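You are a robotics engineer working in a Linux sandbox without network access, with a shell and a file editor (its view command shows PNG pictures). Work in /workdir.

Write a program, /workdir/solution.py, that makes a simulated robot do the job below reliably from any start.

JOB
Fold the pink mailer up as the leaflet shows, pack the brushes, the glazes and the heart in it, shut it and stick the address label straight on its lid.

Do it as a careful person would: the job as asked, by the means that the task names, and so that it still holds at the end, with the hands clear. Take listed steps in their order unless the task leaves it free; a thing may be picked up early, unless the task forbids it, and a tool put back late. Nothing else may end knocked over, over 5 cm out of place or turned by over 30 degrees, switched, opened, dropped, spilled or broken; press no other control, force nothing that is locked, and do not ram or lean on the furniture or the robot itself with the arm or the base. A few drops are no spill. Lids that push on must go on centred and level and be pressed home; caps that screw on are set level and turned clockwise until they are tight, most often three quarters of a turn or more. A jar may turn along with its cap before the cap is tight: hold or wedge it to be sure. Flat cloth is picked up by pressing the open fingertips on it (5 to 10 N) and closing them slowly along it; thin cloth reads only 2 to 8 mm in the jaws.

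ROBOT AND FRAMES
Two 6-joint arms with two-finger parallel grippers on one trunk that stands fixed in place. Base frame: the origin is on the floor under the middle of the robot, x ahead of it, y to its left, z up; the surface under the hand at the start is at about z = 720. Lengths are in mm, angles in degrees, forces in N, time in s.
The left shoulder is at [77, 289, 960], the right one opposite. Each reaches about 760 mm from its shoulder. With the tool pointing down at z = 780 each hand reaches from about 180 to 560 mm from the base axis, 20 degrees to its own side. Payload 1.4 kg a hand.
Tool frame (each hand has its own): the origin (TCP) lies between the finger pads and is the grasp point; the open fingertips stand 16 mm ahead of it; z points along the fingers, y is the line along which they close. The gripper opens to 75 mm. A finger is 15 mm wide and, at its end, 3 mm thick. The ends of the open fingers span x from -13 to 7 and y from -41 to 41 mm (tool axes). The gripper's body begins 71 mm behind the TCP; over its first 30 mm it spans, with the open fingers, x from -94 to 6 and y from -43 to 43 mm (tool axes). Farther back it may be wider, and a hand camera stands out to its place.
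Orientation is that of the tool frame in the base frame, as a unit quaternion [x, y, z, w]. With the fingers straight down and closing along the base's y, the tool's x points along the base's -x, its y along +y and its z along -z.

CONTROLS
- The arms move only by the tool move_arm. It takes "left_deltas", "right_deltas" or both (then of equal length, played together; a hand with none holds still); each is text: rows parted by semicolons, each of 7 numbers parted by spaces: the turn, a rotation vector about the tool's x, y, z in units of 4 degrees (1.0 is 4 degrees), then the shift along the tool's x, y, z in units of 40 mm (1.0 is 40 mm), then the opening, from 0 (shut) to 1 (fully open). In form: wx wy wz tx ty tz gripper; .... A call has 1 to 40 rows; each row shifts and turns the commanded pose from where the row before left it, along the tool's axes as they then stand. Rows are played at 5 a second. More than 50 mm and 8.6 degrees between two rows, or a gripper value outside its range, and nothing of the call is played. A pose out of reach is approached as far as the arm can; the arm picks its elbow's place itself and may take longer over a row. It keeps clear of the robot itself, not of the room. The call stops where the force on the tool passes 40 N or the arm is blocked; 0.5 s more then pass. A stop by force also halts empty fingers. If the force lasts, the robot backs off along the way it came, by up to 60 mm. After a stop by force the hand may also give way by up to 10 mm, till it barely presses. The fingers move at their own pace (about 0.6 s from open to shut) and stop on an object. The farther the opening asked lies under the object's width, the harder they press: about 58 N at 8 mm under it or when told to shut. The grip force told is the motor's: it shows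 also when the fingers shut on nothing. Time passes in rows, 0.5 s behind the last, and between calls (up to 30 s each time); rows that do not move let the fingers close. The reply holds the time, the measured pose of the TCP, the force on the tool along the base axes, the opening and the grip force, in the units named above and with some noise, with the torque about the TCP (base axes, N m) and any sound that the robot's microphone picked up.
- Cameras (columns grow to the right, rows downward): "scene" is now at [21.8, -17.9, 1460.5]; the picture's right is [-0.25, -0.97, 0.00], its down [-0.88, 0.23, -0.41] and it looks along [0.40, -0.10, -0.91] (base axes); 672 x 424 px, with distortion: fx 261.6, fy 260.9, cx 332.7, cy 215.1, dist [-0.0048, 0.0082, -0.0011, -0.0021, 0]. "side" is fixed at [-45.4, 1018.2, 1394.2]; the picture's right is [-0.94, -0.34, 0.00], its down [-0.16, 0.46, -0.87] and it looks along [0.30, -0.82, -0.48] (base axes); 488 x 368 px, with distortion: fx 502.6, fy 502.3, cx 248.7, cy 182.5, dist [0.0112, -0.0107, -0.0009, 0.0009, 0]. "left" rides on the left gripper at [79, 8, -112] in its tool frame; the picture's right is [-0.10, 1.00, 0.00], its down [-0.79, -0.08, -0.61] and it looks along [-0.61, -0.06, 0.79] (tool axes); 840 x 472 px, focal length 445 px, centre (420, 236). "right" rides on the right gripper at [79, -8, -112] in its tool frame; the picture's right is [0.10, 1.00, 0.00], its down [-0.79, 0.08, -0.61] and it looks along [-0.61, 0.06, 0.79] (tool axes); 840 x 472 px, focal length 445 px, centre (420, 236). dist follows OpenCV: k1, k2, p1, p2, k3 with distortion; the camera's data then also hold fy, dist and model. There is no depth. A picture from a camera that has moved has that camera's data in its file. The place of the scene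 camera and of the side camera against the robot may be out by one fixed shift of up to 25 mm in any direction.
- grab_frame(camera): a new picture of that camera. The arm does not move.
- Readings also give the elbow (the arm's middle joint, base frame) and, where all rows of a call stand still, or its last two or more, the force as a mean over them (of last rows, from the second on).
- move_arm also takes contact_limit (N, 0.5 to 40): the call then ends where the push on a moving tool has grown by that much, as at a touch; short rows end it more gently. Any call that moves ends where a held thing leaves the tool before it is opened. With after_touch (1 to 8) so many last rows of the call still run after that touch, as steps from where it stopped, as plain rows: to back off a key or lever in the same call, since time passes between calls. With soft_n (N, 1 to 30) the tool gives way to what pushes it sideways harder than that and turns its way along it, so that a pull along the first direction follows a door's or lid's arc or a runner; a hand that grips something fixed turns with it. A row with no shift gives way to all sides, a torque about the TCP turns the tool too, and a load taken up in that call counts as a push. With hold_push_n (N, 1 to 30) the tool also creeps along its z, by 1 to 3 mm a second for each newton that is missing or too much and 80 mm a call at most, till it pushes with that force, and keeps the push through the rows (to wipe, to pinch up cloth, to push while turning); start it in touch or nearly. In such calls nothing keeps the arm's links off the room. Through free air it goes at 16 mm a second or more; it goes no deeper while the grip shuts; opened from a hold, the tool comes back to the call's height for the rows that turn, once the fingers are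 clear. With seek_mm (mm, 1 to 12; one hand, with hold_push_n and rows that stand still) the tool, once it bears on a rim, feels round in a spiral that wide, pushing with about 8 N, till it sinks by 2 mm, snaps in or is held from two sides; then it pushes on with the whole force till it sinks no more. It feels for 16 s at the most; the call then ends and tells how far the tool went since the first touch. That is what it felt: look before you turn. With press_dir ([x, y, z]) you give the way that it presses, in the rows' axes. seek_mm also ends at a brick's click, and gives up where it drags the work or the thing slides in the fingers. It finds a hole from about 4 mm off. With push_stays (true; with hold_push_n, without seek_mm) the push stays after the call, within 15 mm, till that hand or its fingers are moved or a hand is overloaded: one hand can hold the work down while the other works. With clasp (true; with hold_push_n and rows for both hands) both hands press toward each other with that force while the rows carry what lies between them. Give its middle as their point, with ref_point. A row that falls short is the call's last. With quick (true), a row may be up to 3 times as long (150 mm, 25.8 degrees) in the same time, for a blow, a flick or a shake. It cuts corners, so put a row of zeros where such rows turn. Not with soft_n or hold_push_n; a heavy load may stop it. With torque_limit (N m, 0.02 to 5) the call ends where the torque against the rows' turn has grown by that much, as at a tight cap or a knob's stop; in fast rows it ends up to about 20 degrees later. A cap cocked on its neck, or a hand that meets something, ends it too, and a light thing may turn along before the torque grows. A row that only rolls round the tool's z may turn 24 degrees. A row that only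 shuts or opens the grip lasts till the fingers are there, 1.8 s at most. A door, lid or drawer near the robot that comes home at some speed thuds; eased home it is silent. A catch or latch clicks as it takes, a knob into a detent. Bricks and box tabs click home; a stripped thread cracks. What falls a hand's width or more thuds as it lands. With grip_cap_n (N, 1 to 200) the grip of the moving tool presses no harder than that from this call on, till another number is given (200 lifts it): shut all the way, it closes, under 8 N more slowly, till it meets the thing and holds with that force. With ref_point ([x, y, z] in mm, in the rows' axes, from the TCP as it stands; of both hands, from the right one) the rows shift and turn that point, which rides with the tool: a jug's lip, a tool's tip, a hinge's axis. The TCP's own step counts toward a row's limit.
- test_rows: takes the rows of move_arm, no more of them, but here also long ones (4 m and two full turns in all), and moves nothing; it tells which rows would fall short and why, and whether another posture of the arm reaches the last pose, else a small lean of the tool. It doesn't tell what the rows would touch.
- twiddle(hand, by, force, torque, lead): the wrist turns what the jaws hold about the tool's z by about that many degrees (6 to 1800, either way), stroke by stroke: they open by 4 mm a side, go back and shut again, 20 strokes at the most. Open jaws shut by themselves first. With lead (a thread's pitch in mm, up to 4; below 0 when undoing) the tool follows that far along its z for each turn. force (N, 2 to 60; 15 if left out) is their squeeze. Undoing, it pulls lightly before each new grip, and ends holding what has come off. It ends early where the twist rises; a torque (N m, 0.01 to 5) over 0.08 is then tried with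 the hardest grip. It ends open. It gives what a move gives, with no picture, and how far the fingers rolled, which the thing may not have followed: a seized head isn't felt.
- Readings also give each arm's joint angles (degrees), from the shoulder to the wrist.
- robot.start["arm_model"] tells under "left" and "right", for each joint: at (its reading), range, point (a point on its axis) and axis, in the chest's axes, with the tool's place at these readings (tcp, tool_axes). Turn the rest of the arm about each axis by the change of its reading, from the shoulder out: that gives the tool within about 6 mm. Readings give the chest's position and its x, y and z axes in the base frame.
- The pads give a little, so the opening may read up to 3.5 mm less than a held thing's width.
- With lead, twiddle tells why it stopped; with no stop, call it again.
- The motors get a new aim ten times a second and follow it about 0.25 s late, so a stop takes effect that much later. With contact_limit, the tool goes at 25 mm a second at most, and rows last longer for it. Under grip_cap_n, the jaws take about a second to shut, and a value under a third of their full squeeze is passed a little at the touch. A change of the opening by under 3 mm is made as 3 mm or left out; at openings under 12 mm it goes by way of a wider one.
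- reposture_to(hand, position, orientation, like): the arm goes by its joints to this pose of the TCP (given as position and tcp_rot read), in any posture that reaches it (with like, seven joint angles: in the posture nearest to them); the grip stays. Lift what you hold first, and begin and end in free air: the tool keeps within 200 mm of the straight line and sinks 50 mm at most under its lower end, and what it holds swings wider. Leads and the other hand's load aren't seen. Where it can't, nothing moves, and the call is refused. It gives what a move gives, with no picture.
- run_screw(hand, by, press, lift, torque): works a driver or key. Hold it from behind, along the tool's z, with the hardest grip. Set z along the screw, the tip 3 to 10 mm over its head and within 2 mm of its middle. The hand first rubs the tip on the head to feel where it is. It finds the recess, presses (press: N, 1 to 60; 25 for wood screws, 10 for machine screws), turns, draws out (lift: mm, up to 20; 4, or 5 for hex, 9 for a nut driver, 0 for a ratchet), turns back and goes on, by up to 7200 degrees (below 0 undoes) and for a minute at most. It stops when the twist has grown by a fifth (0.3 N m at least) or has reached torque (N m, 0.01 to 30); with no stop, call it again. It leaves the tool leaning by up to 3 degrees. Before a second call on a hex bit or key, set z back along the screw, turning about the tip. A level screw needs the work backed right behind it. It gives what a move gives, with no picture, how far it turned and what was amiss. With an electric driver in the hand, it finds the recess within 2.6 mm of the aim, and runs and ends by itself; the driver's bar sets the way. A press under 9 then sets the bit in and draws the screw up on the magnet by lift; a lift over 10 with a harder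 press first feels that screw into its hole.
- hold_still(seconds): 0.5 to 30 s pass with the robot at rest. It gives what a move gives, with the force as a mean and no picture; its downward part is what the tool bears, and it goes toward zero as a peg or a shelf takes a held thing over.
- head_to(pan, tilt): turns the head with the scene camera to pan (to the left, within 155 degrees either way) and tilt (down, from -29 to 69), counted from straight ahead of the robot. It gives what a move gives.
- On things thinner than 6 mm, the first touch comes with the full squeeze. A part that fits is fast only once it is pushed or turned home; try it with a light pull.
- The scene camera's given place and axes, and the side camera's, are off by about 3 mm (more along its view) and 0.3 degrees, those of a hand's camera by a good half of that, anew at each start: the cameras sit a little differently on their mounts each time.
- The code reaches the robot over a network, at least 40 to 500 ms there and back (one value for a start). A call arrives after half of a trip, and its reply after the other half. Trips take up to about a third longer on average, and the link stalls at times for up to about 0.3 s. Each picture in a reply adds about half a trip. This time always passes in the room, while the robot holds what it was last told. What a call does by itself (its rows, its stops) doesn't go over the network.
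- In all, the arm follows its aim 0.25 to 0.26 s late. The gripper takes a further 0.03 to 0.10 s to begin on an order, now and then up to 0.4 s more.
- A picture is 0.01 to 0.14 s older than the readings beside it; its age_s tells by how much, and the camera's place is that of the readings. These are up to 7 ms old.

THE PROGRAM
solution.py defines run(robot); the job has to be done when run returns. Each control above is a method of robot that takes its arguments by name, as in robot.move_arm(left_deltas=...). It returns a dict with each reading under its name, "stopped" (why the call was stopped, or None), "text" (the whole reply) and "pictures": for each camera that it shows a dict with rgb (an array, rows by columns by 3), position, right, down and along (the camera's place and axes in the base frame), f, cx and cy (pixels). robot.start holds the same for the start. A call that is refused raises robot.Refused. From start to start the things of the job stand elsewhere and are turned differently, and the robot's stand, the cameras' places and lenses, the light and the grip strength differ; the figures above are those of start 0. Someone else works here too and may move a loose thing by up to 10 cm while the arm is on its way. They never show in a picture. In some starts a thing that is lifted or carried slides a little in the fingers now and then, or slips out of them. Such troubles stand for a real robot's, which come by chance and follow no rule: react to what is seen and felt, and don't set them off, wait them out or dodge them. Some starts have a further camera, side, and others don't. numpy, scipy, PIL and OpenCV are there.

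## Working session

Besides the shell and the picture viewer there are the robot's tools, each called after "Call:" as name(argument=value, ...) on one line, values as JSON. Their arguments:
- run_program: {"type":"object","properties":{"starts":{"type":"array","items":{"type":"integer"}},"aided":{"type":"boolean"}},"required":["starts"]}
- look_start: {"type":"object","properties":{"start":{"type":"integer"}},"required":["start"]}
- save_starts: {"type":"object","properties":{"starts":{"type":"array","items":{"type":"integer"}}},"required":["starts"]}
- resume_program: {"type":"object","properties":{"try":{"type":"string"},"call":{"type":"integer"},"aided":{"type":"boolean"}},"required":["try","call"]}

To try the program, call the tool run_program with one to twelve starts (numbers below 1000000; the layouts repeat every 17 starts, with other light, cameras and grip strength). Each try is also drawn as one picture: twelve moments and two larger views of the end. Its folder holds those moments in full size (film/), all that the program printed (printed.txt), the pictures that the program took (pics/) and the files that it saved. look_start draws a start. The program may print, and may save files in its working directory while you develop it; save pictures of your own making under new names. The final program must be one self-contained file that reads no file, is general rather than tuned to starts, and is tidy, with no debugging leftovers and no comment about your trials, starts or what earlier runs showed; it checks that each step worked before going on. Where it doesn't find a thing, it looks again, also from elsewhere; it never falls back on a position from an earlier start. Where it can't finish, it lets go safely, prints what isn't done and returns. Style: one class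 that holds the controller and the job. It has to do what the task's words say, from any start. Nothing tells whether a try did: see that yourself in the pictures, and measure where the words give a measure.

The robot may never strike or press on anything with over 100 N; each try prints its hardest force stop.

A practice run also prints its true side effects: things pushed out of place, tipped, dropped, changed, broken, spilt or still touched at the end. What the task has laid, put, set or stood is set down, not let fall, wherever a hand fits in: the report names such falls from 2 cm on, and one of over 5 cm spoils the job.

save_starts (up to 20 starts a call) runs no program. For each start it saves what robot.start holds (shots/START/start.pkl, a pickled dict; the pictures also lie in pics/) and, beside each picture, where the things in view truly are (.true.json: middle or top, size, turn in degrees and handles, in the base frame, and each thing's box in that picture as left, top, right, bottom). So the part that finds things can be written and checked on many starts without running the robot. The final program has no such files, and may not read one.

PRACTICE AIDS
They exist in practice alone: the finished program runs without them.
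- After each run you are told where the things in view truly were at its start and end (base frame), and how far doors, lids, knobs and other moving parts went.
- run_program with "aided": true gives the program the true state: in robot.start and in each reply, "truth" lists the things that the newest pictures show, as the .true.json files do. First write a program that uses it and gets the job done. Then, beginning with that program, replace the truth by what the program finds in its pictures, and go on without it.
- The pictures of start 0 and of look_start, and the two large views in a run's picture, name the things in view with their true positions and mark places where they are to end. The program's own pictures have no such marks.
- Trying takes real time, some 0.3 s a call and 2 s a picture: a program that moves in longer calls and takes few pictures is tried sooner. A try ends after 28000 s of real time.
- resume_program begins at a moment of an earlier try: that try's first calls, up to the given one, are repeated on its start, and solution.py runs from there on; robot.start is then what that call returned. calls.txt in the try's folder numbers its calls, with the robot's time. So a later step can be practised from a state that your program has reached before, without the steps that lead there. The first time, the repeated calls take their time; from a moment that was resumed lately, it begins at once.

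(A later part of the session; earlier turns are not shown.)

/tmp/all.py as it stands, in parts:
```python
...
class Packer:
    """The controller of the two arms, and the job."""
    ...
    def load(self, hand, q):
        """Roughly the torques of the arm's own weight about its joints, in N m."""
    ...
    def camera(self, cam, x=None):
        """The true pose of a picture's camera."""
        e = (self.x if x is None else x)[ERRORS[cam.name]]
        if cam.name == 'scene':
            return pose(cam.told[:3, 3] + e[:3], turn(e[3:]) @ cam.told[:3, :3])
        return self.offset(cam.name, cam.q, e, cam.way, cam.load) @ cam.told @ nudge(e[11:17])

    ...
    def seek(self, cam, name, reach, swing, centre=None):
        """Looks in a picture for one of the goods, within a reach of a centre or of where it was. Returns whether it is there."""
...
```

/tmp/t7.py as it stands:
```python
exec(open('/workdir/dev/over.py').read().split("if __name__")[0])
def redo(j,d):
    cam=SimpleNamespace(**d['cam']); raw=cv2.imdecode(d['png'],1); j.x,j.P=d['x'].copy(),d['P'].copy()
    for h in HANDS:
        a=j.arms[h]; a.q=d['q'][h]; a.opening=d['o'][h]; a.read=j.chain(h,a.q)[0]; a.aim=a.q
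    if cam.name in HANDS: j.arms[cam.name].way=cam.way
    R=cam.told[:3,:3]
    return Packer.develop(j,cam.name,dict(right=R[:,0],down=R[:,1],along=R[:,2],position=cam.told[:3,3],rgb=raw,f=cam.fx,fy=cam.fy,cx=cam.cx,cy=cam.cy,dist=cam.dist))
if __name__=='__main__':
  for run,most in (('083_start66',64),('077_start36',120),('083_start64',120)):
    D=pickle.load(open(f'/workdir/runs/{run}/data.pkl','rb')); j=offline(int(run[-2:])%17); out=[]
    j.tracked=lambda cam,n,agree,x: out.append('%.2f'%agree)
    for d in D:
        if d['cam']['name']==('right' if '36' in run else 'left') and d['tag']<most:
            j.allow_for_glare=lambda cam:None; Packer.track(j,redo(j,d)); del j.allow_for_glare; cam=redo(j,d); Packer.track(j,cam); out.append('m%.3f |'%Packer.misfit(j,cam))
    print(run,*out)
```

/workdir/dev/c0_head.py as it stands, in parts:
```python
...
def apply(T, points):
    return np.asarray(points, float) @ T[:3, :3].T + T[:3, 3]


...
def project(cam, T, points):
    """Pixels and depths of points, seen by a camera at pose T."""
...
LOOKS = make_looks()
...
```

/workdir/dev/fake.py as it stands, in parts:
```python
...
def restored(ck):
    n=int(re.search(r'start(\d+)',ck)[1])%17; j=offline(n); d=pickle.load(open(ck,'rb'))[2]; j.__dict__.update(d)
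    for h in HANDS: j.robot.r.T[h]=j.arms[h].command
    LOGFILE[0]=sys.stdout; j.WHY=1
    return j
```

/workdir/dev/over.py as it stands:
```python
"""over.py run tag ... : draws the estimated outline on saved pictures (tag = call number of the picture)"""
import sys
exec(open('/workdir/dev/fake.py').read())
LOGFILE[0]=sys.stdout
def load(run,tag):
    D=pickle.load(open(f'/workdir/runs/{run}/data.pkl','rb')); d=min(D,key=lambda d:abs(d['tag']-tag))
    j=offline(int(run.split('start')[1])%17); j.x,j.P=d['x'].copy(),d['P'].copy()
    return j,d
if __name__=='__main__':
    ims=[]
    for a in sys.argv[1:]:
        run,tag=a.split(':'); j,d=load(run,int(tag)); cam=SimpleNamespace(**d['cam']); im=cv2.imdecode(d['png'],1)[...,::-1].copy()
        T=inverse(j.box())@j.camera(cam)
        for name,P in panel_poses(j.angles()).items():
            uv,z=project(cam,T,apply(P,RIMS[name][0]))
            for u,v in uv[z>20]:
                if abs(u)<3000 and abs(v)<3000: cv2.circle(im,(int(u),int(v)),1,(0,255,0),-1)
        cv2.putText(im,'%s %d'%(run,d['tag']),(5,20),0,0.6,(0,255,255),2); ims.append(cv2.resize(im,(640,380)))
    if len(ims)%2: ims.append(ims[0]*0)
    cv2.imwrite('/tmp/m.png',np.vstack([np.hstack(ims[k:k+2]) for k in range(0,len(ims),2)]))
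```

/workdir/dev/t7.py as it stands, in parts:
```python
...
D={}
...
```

View /tmp/m.png

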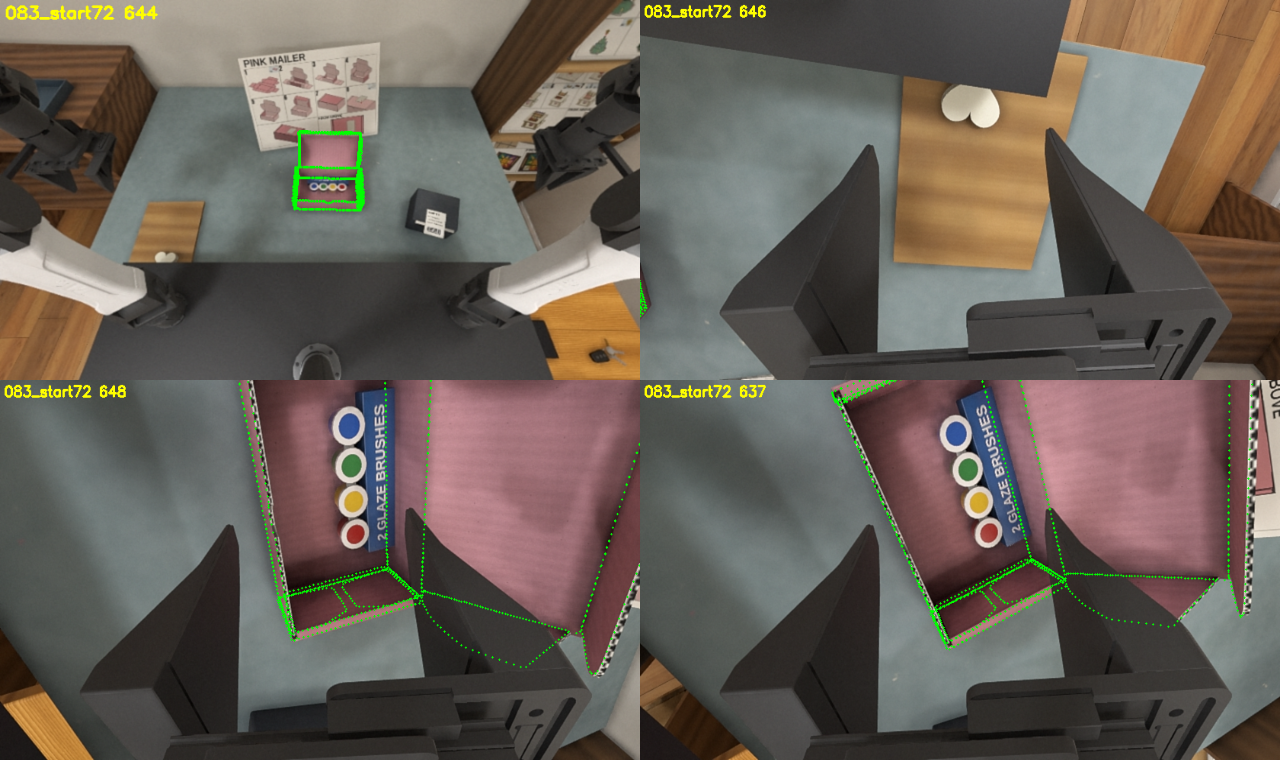

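```bash
cd /workdir; sed -n '288,312p' dev/c0_head.py | cut -c1-200; cat > /tmp/t8.py <<'E'
exec(open('/tmp/t7.py').read().split("if __name__")[0])
j=restored('/workdir/runs/083_start72/ck_packed_glazes.pkl'); D={d['tag']:d for d in pickle.load(open('/workdir/runs/083_start72/data.pkl','rb'))}
tiles=[]
for tag,c in ((644,[191,407,0]),(646,[191,407,0]),(648,[417,-34,0])):
    cam=redo(j,D[tag]); P=dict(j.places); Packer.seek(j,cam,'heart',130,180,np.array(c,float)); T=j.places['heart']
    im=cam.raw.copy(); im[cam.hidden>0]=im[cam.hidden>0]*0.6+[0,0,100]
    uv,_=project(cam,j.camera(cam),apply(T,np.c_[LOOKS['heart'][1][0],0*LOOKS['heart'][1][0][:,0]]))
    cv2.polylines(im,[np.int32(uv)],1,(0,255,0)); tiles.append(cv2.resize(im,(840,472))[...,::-1]); j.places=P; j.stowed.pop('heart',None)
cv2.imwrite('/tmp/m.png',np.vstack([np.hstack(tiles[:2]),np.hstack([tiles[2],tiles[2]*0])]))
E
python3 /tmp/t8.py
```

```text
# ---------------------------------------------------------------- how things look from above

WHITE, WOOD, DARK, GREEN = (205, 203, 190), (140, 103, 62), (48, 50, 52), (115, 128, 125)
PINK, SHADED_PINK = (185, 120, 125), (128, 80, 84)


def make_looks():
    """Each thing: the area that is compared, then its patches as outline, colour and the height of their sides."""
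    t = np.linspace(0, 2 * np.pi, 60, endpoint=False)
    heart = 1.69 * np.c_[5 * np.cos(2 * t) - 13 * np.cos(t) + 2 * np.cos(3 * t) + np.cos(4 * t) - 2.54, 16 * np.sin(t) ** 3]
    pots = list(zip((-43, -14.3, 14.3, 43), ((165, 50, 42), (212, 175, 35), (62, 130, 65), (48, 88, 155))))
    label = [(oblong(50, 76), WHITE, 0), (oblong(37, 13, -22), (120, 120, 112), 0)]
    label += [(oblong(length, 4.5, y) + [length / 2 - 21, 0], (140, 138, 130), 0)
              for length, y in ((30, 29), (31, 16), (40, 7), (41, -2))]
    return {
        'brushes': [oblong(148, 46), (oblong(130, 28), (55, 92, 145), 16), (oblong(113, 9), (115, 135, 165), 0)],
        'glazes': [oblong(128, 42), *[(disc(13, x), WHITE, 18) for x, _ in pots], *[(disc(8.8, x), c, 0) for x, c in pots]],
        'heart': [disc(38, -2), (heart, WHITE, 17)],
        'board': [np.r_[oblong(210, 280)[[0, 1, 2, 3, 0]], oblong(140, 205)[[0, 1, 2, 3, 0]]], (oblong(170, 240), WOOD, 10)],
        'label': [oblong(62, 88), *label],
        'feeder': [oblong(160, 190, 30), (oblong(120, 110, 49), DARK, 75), *label],
        'leaflet': [oblong(480, 44, -8), (oblong(420, 60, 30), WHITE, 0)],
    }
Traceback (most recent call last):
  File "/tmp/t8.py", line 1, in <module>
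    exec(open('/tmp/t7.py').read().split("if __name__")[0])
    ~~~~^^^^^^^^^^^^^^^^^^^^^^^^^^^^^^^^^^^^^^^^^^^^^^^^^^^
  File "<string>", line 1
    exec(open('/workdir/dev/over.py').read().split("
                                                   ^
SyntaxError: unterminated string literal (detected at line 1)
```

View /tmp/m.png

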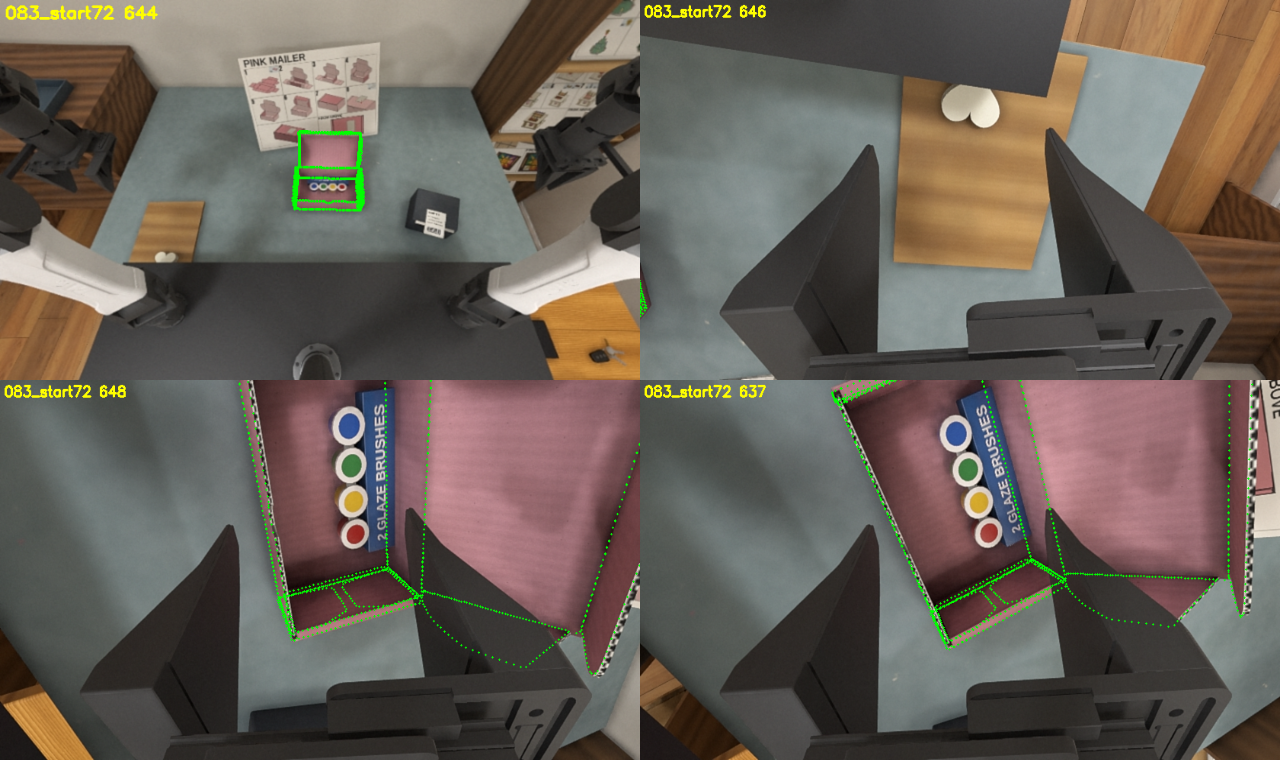

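```bash
cd /workdir; python3 - <<'E'
s=open('/tmp/t7.py').read()
open('/workdir/dev/redo.py','w').write(s[:s.index("if __name__=='__main__'")])
E
sed -i "1s#.*#exec(open('/workdir/dev/redo.py').read())#" /tmp/t8.py; python3 /tmp/t8.py; grep -E "ERR|seek" runs/083_start72/log.txt | head -7
```

```text
  seek scene heart 1.00 [-2.3 -0.9  0. ]
  seek left heart 1.00 [-2.3 -0.9  0. ]
  seek left heart 1.00 [ 223.7 -441.9    0. ]
  seek scene brushes 0.89 [ 0.2 -3.1 -6. ]
  seek scene heart 0.64 [  6.5 -16.7 122. ]
ERR brushes [-2.3  1.5  0.   0.2]
ERR glazes [-2.3 -1.1  0.   1.2]
ERR heart [  4.7  -2.6   0.  132.2]
ERR board [-2.3 -1.1  0.   0.2]
ERR label [ 4.5  0.3 -1.  -0.8]
```

View /tmp/m.png

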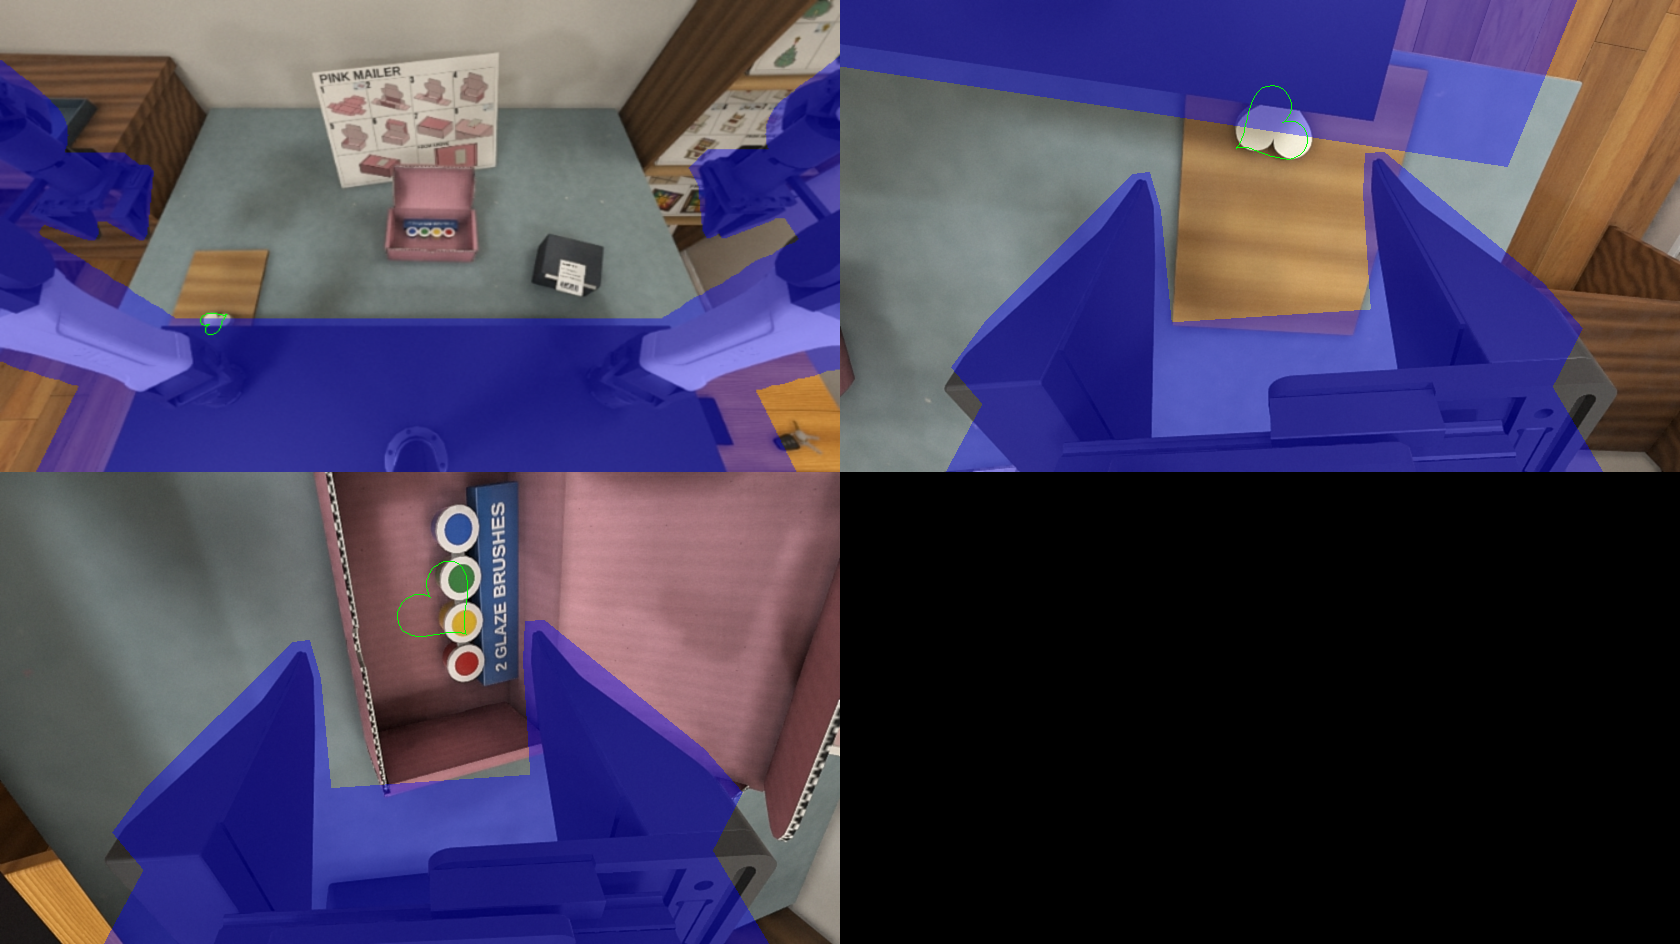

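```bash
cd /workdir; sed -n '/    def rest_pose/,/    def perform/p' dev/c4_plan.py
```

```text
    def rest_pose(hand):
        return pose([290, -SIDE[hand] * 470, 985], DOWN)

    def rest(self, *hands):
        for hand in hands:
            if np.abs(difference(self.arms[hand].goal, self.rest_pose(hand))).max() > 20:
                self.go(hand, self.rest_pose(hand))

    def look(self, hand, point, way, far=(120, 160, 280), slack=25):
        """A picture of a point by a hand's camera, taken about along a direction."""
        heading, lean = np.degrees(np.arctan2(way[1], way[0])), np.degrees(np.arctan2(np.hypot(*way[:2]), -way[2]))

        def plan(heading, lean, roll, far):
            return [pose(point, rz(heading) @ tilted(lean, 0, 0) @ rz(roll)) @ pose([0, 0, -far], ry(25)) @ pose([-79, 0, 112])]

        ranges = [heading + np.array([-slack, 0, slack]), lean + np.array([-slack, 0, slack]), (-180, 0, 180), far]
        self.go(hand, plan(*self.choose(hand, plan, ranges, [dict(opening=75)]))[0], 75)
        return self.shot(hand)

    def look_down(self, hand, point, far=(190, 240, 320)):
        """A picture of a point from above, and a little from the side of the hand's shoulder."""
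        way = unit((point - self.arms[hand].base) * [1, 1, 0])
        return self.look(hand, point, 0.3 * way - [0, 0, 1], far, 30)

    def refit(self, cam, creases):
        """Fits the estimate to a picture, after checking the angles of these creases. Returns whether it fits."""
        self.loosen(3, 1.5)
        x, P = self.x.copy(), self.P.copy()
        found = self.track(cam) or (cam.name == 'scene' and self.search_mailer(cam, 45) and self.track(cam))
        for _ in range(3):
            if not sum(self.gauge(cam, name) for name in creases):
                break
            gauged = {name: self.angles()[name] for name in creases}
            self.x[BOX.stop:], self.P = x[BOX.stop:], P.copy()
            self.x[BOX] = self.x[BOX] if cam.name == 'scene' else x[BOX]
            self.loosen(5, 2)
            self.expect(gauged, 6)
            found = self.track(cam)
        return found

    def rethink(self, cam, creases):
        """Seeks the mailer anew, at any turn and with any angle of its large panels. Returns whether the best fit will do."""
        x, P = self.x, self.P
        fits = [(self.misfit(cam) - 0.04, x, P)]
        guesses = [{name: angle} for name in ('back', 'lid') if name in creases for angle in np.linspace(*SPANS[name], 7)]
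        for guess in ({}, *guesses):
            self.x, self.P = x.copy(), P.copy()
            self.expect(guess, 10)
            if self.search_mailer(cam, 45 if guess else 180) and self.refit(cam, creases):
                fits.append((self.misfit(cam), self.x, self.P))
        misfit, self.x, self.P = min(fits, key=lambda fit: fit[0])
        self.note('rethought', ['%.2f' % fit[0] for fit in fits])
        return misfit < 0.25

    def watch(self, *creases):
        """Finds the mailer anew from the head, and checks the angles of these creases."""
        for pan in (0, 15, -15):
            if pan:
                self.take(self.robot.head_to(pan=pan, tilt=62))
            cam = self.shot('scene')
            if (self.refit(cam, creases) and self.misfit(cam) < 0.15) or self.rethink(cam, creases):
                self.say('watched')
                return cam
        raise Failed('the mailer is not to be seen')

    def survey(self):
        """Finds the blank, measures the errors of both arms against it, and finds the other things."""
        self.play({hand: [self.rest_pose(hand)] for hand in HANDS}, step=40, swing=7)
        self.take(self.robot.head_to(pan=0, tilt=62))
        self.x[BOX] = 400, 0, -90
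        self.search_mailer(self.shot('scene'), 180)
        self.loosen(25, 2)
        self.watch()
        for hand in HANDS:
            for swing, lean, roll, back in ((0, 15, 0, 170), (-25, 35, 50, 180), (25, 35, -50, 180), (0, 5, 0, 130)):
                centre = apply(self.box(), [0, 30, 0])
                heading = np.degrees(np.arctan2(*(centre - self.arms[hand].base)[1::-1]))

                def plan(lean, back):
                    return [pose(centre, rz(heading + swing) @ tilted(lean, 0, 0) @ rz(roll)) @ pose([0, 0, -back])]

                with suppress(Failed):
                    values = self.choose(hand, plan, [(0, lean, 65), (120, back, 300)], [dict(opening=75)])
                    self.go(hand, plan(*values)[0], 75)
                    if self.track(self.shot(hand)):
                        continue
                self.withdraw(hand)
                self.watch()
            self.rest(hand)
        for pan in (0, 20, -20):
            self.take(self.robot.head_to(pan=pan, tilt=62))
            if self.find_things(self.watch()):
                return
        raise Failed('the goods, the label or the leaflet are not to be seen')

    # ------------------------------------------------------------ giving each step a place
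    # A step is a generator: it plans, yields, and then acts. So it can be planned for any place of the mailer.

    def rehearse(self, step, place, least):
        """Plans a step as if the mailer stood at a place. Returns the room in it, or -9 if that is under `least`."""
        here, goals = self.x[BOX].copy(), {hand: arm.goal for hand, arm in self.arms.items()}
        motion, self.x[BOX], self.room, self.least = self.box(place) @ inverse(self.box()), place, 9.0, least
        try:
            if self.carrier:
                arm = self.arms[self.carrier]
                arm.goal = motion @ arm.goal
                if np.abs(place - here).max() > 0:
                    self.choose(self.carrier, lambda _: [arm.goal], [(0, 0, 0)], [dict(opening=CARD, ignore=PANELS)])
            next(step)
            return self.room
        except Failed:
            return -9.0
        finally:
            self.x[BOX], self.least = here, 0.1
            for hand, arm in self.arms.items():
                arm.goal = goals[hand]

    def free_ways(self, hands, wish):
        """Ways along which the mailer can be slid, each with a hand; the most promising ones come first."""
        liked, scales, spots = WISHES[wish]
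        here, poses = self.x[BOX].copy(), panel_poses(self.angles())
        rim = np.concatenate([apply(poses[name], RIMS[name][0][::3]) for name in PANELS])
        solids = [solid for name, solid in self.things.items() if name != 'label']

        def gap(place):
            T = self.box(place)
            return min(apply(T, [(-98, -59, 0), (98, -59, 0)])[:, 0].min() - self.edge + 8,
                       *[distance(solid, apply(T, rim)).min() for solid in solids])

        found = []
        for place in self.random.uniform((320, -260, -140), (500, 120, -45), (5000, 3)):
            for hand in hands:
                best = liked if hand == 'left' else (*liked[:2], -180 - liked[2])
                cost = (((place - best) / scales) ** 2).sum() + (((place - here) / (300, 300, 90)) ** 2).sum()
                points = apply(self.box(place), [(SIDE[hand] * X, Y, 70) for X, Y, _, _ in spots])
                short = np.maximum([spot[2] for spot in spots] - points[:, 0], 0)
                shoulders = [self.arms[hand if spot[0] > 0 else OTHER[hand]].base for spot in spots]
                far = np.linalg.norm((points - shoulders)[:, :2], axis=1) - [spot[3] for spot in spots]
                tight = 70 - np.min([distance(solid, points) for solid in solids], 0)
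                cost += (short ** 2 + np.maximum(far, 0) ** 2 + np.maximum(tight, 0) ** 2).sum() / 15 ** 2
                if wish == 'front':
                    cost += max(self.edge + 12 - apply(self.box(place), [SIDE[hand] * 55, -130, 0])[0], 0) ** 2 / 9
                found.append((cost, hand, place))
        given, narrowest = [], min(gap(here) - 1, 7)
        for _, hand, place in sorted(found, key=lambda entry: entry[0]):
            spacing = np.array([22, 40, 8]) * (1 + len(given) / 20)
            if all(hand != h or np.abs((place - p) / spacing).max() > 1 for h, p in given) and gap(place) > 9:
                for detour in (0, 40, 80):
                    way = np.linspace(here, place, 4) - np.outer((0, 1, 1, 0), (detour, 0, 0))
                    if all(gap(passed) > narrowest for passed in np.linspace(way[:-1], way[1:], 10)[1:].reshape(-1, 3)):
                        given.append((hand, place))
                        yield hand, way
                        break

    def perform(self, make_step, hands, wish, enough=0.65):
```

```bash
cd /workdir; wc -l dev/c*.py; grep -n "def " dev/c4_plan.py dev/c7_pack.py
```

```text
   331 dev/c0_head.py
   136 dev/c1_arm.py
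   379 dev/c2_see.py
   134 dev/c3_move.py
   358 dev/c4_plan.py
   620 dev/c5_fold.py
   113 dev/c6_lid.py
   200 dev/c7_pack.py
   161 dev/c8_label.py
   137 dev/c9_job.py
  2569 total
dev/c4_plan.py:4:    def balls(self, hand, q, opening):
dev/c4_plan.py:15:    def true_joints(self, hand, T):
dev/c4_plan.py:23:    def occupied(self, hand, poses, opening):
dev/c4_plan.py:29:    def off_body(self, hand, q, opening):
dev/c4_plan.py:35:    def clearance(self, hand, q, opening, folds=None, touch=False, ignore=(), avoid=None, force=0):
dev/c4_plan.py:76:    def choose(self, hand, plan, ranges, stages, merit=None, avoid=None, jumps=None):
dev/c4_plan.py:107:    def route(self, hand, T, opening):
dev/c4_plan.py:111:        def steps(poses):
dev/c4_plan.py:118:        def room(qs):
dev/c4_plan.py:123:        def routes():
dev/c4_plan.py:150:    def go(self, hand, T, opening=None):
dev/c4_plan.py:165:    def rest_pose(hand):
dev/c4_plan.py:168:    def rest(self, *hands):
dev/c4_plan.py:173:    def look(self, hand, point, way, far=(120, 160, 280), slack=25):
dev/c4_plan.py:177:        def plan(heading, lean, roll, far):
dev/c4_plan.py:184:    def look_down(self, hand, point, far=(190, 240, 320)):
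dev/c4_plan.py:189:    def refit(self, cam, creases):
dev/c4_plan.py:205:    def rethink(self, cam, creases):
dev/c4_plan.py:219:    def watch(self, *creases):
dev/c4_plan.py:230:    def survey(self):
dev/c4_plan.py:243:                def plan(lean, back):
dev/c4_plan.py:263:    def rehearse(self, step, place, least):
dev/c4_plan.py:282:    def free_ways(self, hands, wish):
dev/c4_plan.py:289:        def gap(place):
dev/c4_plan.py:319:    def perform(self, make_step, hands, wish, enough=0.65):
dev/c4_plan.py:345:    def shifted(self, path):
dev/c4_plan.py:349:    def approach(self, hand, path, opening):
dev/c7_pack.py:4:    def lies_behind(self, name, line):
dev/c7_pack.py:13:    def find(self, hand, name):
dev/c7_pack.py:28:    def grip_on(good, lean, roll, flip):
dev/c7_pack.py:34:    def wide_for(self, name):
dev/c7_pack.py:38:    def carry_plan(self, hand, name, target, lean, ranges, merit=None, first=0):
dev/c7_pack.py:42:        def plan(*values):
dev/c7_pack.py:55:    def pack_plan(self, hand, name, first=0):
dev/c7_pack.py:61:        def target(around):
dev/c7_pack.py:66:    def fetch_plan(self, hand, name):
dev/c7_pack.py:72:        def target(x, y, yaw):
dev/c7_pack.py:75:        def merit(*values):
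dev/c7_pack.py:81:    def next_carry(self, hand, name, enough):
dev/c7_pack.py:90:    def reach_for(self, hand, name, enough):
dev/c7_pack.py:111:    def pick(self, hand, name, enough):
dev/c7_pack.py:127:    def put(self, hand, name, T, slide=(0, 0, 0)):
dev/c7_pack.py:147:    def inspect(self, hand, name):
dev/c7_pack.py:155:    def pack(self, hand, name):
dev/c7_pack.py:172:    def nudge_back(self, hand, name):
dev/c7_pack.py:180:        def plan(lean, roll, flip):
```

```bash
cd /workdir; cat dev/c7_pack.py
```

```text
    # ------------------------------------------------------------ packing

    def lies_behind(self, name, line):
        """Whether a thing was last seen in the tray, behind a line and clear of where the wings come down."""
        if name not in self.stowed:
            return False
        good = GOODS[name]
        outline = disc(good.length / 2) if name == 'heart' else oblong(good.length, good.width - 2)
        X, Y, _ = apply(self.stowed[name], np.c_[outline, 0 * outline[:, 0]]).T
        return np.abs(X).max() < 86 and line < Y.min() and Y.max() < 64

    def find(self, hand, name):
        """Seeks a thing that is not where it was, with a hand's camera: first where the head sees its like."""
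        self.rest(hand)
        last, tray = self.place_of(name)[:3, 3], self.box()[:3, 3]
        points = [last, tray, (last + tray) / 2, *(last + rz(angle) @ [110, 0, 0] for angle in (0, 120, 240))]
        if self.seek(self.watch(), name, 330, 180):
            points.insert(0, self.places[name][:3, 3])
        for point in points:
            with suppress(Failed):
                if self.seek(self.look_down(hand, point, OVERVIEW), name, 130, 180, point):
                    return
        self.keep(name, pose(last, self.places[name][:3, :3]))
        raise Failed(f'the {name} cannot be found')

    @staticmethod
    def grip_on(good, lean, roll, flip):
        """The tool's pose in the frame of a thing's top, with the fingertips just above what it lies on."""
        grip = pose([good.handle, 0, 0], rx(roll) @ rz(180 * (flip > 0)) @ ry(-lean) @ DOWN) @ pose([1, 0, 6 - TIP])
        tips = apply(grip, [(x, y * (good.width / 2 + 5), TIP) for x in (-4, 7) for y in (-1, 1)])
        return pose([0, 0, 3.5 - good.height - tips[:, 2].min()]) @ grip

    def wide_for(self, name):
        """The opening with which the fingers come down over a thing."""
        return min(GOODS[name].width + (12 if name in self.stowed else 22), 75)

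    def carry_plan(self, hand, name, target, lean, ranges, merit=None, first=0):
        """The grip on a thing, and its next place, that suit both the picking up and, from stage 3, the setting down."""
        good, wide, start = GOODS[name], self.wide_for(name), self.place_of(name)

        def plan(*values):
            grip = self.grip_on(good, *values[:3])
            A, B = start @ grip, target(*values[3:]) @ grip
            return [A @ VIEW, pose([0, 0, 30]) @ A, A, pose([0, 0, 85]) @ B, B][first:]

        stages = [dict(opening=wide), dict(opening=wide, ignore=[name]),
                  dict(opening=wide, touch='all', ignore=[name, 'board', 'floor']),
                  dict(opening=good.width), dict(opening=good.width + 7, touch='all', ignore=['floor', name])]
        ranges = [(-45, 15, lean), (-28, 0, 28), (-1, 0, 1), *ranges]
        values = self.choose(hand, plan, ranges, stages[first:], merit, jumps=(0, -1))
        self.planned = self.box()
        return self.grip_on(good, *values[:3]), target(*values[3:])

    def pack_plan(self, hand, name, first=0):
        """How a thing is carried into the tray."""
        good, row = GOODS[name], GOODS[name].row
        if name == 'heart':
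            row += np.clip(self.stowed['glazes'][1, 3] - GOODS['glazes'].end + 1, -5, 0)

        def target(around):
            return self.box() @ pose([0, row, CARD + good.height], rz(good.yaw + 180 * (around > 0)))

        return self.carry_plan(hand, name, target, 45, [(-1, 0, 1)], first=first)

    def fetch_plan(self, hand, name):
        """How a thing is carried to a free and handy place on the table."""
        good = GOODS[name]
        solids = [block(self.box(), 200, 122, 0, 65), *(solid for key, solid in self.things.items() if key != name)]
        rim = rim_points(oblong(good.length, good.width), 10)[0] - [0, 0, good.height - 3]

        def target(x, y, yaw):
            return pose([x, -SIDE[hand] * y, TABLE + good.height], rz(yaw))

        def merit(*values):
            points = apply(target(*values[3:]), rim)
            return min(points[:, 0].min() - self.edge, *(distance(solid, points).min() - 15 for solid in solids)) / 25

        return self.carry_plan(hand, name, target, 65, [(350, 420, 500), (60, 220, 460), (-180, 0, 180)], merit)

    def next_carry(self, hand, name, enough):
        """The way into the tray or, if no grip suits both that and where a thing lies, to a handier place."""
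        self.room = 9.0
        with suppress(Failed):
            plan = self.pack_plan(hand, name)
            if self.room > enough:
                return plan
        return self.fetch_plan(hand, name)

    def reach_for(self, hand, name, enough):
        """Brings the open fingers down round a thing that the hand's camera sees. Returns the grip and the next place."""
        higher = 0.0
        for _ in range(6):
            grip, place = self.next_carry(hand, name, enough)
            planned = self.place_of(name)
            self.go(hand, planned @ grip @ VIEW, self.wide_for(name))
            if not self.seek(self.shot(hand), name, 35, 18):
                raise Failed(f'the {name} had moved')
            if np.abs(difference(self.places[name], planned)).max() < 14:
                T = pose([0, 0, higher]) @ self.places[name] @ grip
                self.move(hand, pose([0, 0, 24]) @ T, step=10)
                self.settle(hand, tries=2)
                self.move(hand, T, step=6)
                if self.miss(hand)[2] < 4:
                    return grip, place
                self.say('blocked', hand)
                self.move(hand, pose([0, 0, 30]) @ T, step=8)
                higher += 2.5
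        raise Failed(f'the fingers do not get round the {name}')

    def pick(self, hand, name, enough):
        """Picks a thing up. Returns the grip on it and its next place."""
        arm, good = self.arms[hand], GOODS[name]
        grip, place = self.reach_for(hand, name, enough)
        self.settle(hand, tries=1)
        self.move(hand, opening=0, grip_cap_n=12)
        self.say('gripped', hand)
        if not -6 < arm.opening - good.width < 5:
            raise Failed(f'the fingers missed the {name}')
        self.things.pop(name, None)
        along = np.linspace(-1, 1, 7) * (good.length - good.width) / 2
        arm.cargo = np.c_[apply(inverse(grip), [(x, 0, -good.height / 2) for x in along]), np.full(7, good.width / 2)]
        arm.source = pose([0, 0, 30]) @ arm.goal
        self.move(hand, arm.source, step=8)
        return grip, place

    def put(self, hand, name, T, slide=(0, 0, 0)):
        """Sets down what a hand has carried to above a pose; it may slide it along just before."""
        arm, good = self.arms[hand], GOODS[name]
        self.say('carried', hand)
        if self.fallen or arm.opening < good.width - 8:
            self.fallen = True
            raise Failed(f'the {name} slipped out of the fingers')
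        self.move(hand, pose([0, 0, 24]) @ T, step=10)
        self.settle(hand, tries=2)
        self.move(hand, pose([0, 0, 4]) @ T, step=5)
        if self.miss(hand)[2] > 9:
            raise Failed(f'something is in the way of the {name}')
        T = pose(slide) @ T
        self.move(hand, pose([0, 0, 4]) @ T, T, step=3)
        self.move(hand, push=[0, 0, -2])
        self.say('set', hand)
        arm.cargo = NO_CARGO
        self.move(hand, opening=good.width + 7, push=[0, 0, 0], grip_cap_n=200)
        self.move(hand, pose([0, 0, 24]) @ T, step=6)

    def inspect(self, hand, name):
        """Raises a hand out of the tray and sees where a thing has come to lie."""
        self.move(hand, pose([0, 0, 65]) @ self.arms[hand].goal, step=12)
        cam = self.look_down(hand, self.place_of(name)[:3, 3], OVERVIEW)
        if not (self.refit(cam, ()) and self.seek(cam, name, 30, 18)):
            self.find(hand, name)
        self.say('packed')

    def pack(self, hand, name):
        """Carries a thing on its way into the tray. There the heart pushes what lies behind it to the back."""
        good = GOODS[name]
        self.pack_plan(hand, name, first=3 * (name not in self.stowed))
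        enough = min(0.45, self.room - 0.15)
        yield
        grip, place = self.pick(hand, name, enough)
        if not self.over_tray(place[:3, 3]):
            self.go(hand, pose([0, 0, 50]) @ place @ grip)
            self.put(hand, name, place @ grip)
            return self.keep(name, place)
        T = self.approach(hand, [pose([0, 0, z]) @ place @ grip for z in (85, 0)], None)[1]
        slide = self.box()[:3, 1] * (good.end - good.row) * (name == 'heart')
        self.put(hand, name, T, slide)
        self.keep(name, pose(slide / 2) @ T @ inverse(grip))
        self.inspect(hand, name)

    def nudge_back(self, hand, name):
        """Pushes a thing in the tray back into its row: with shut fingers, which open for the last of the way."""
        good, lies = GOODS[name], self.stowed[name]
        X, Y = lies[:2, 3]
        first = Y - (good.width / 2 + 8 * abs(lies[1, 0])) / abs(lies[0, 0]) - 12
        last = good.end - good.width / 2 - 4
        spread = 2 * max(last - max(first, 10), 0)

        def plan(lean, roll, flip):
            R = self.box()[:3, :3] @ rx(roll) @ rz(180 * (flip > 0)) @ ry(-lean) @ DOWN
            near, far = (self.standing(R, apply(self.box(), [X, y, CARD + 4 + gap / 2 * abs(np.sin(np.radians(roll)))]))
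                         for y, gap in ((first, 0), (last - spread / 2, spread)))
            return [pose([0, 0, 85]) @ near, near, far]

        stages = [dict(opening=0), *(dict(opening=gap, touch='all', ignore=['floor']) for gap in (0, spread))]
        path = plan(*self.choose(hand, plan, [(-45, 15, 45), (-10, 0, 14 if spread else 30), (-1, 0, 1)], stages))
        yield
        path = self.approach(hand, path, 0)
        self.move(hand, pose([0, 0, 20]) @ path[1], step=10)
        self.settle(hand, tries=2)
        self.move(hand, path[1], step=6)
        if self.miss(hand)[2] < 8:
            self.move(hand, path[2], opening=spread, ramp=True, step=4)
            self.settle(hand, tries=1)
            self.say('nudged', hand)
            self.move(hand, pose(self.box()[:3, :3] @ [0, -6, 2]) @ path[2], step=6)
            self.stowed[name] = pose([X, good.end, lies[2, 3]])
        self.leeway += 2
        self.inspect(hand, name)
```

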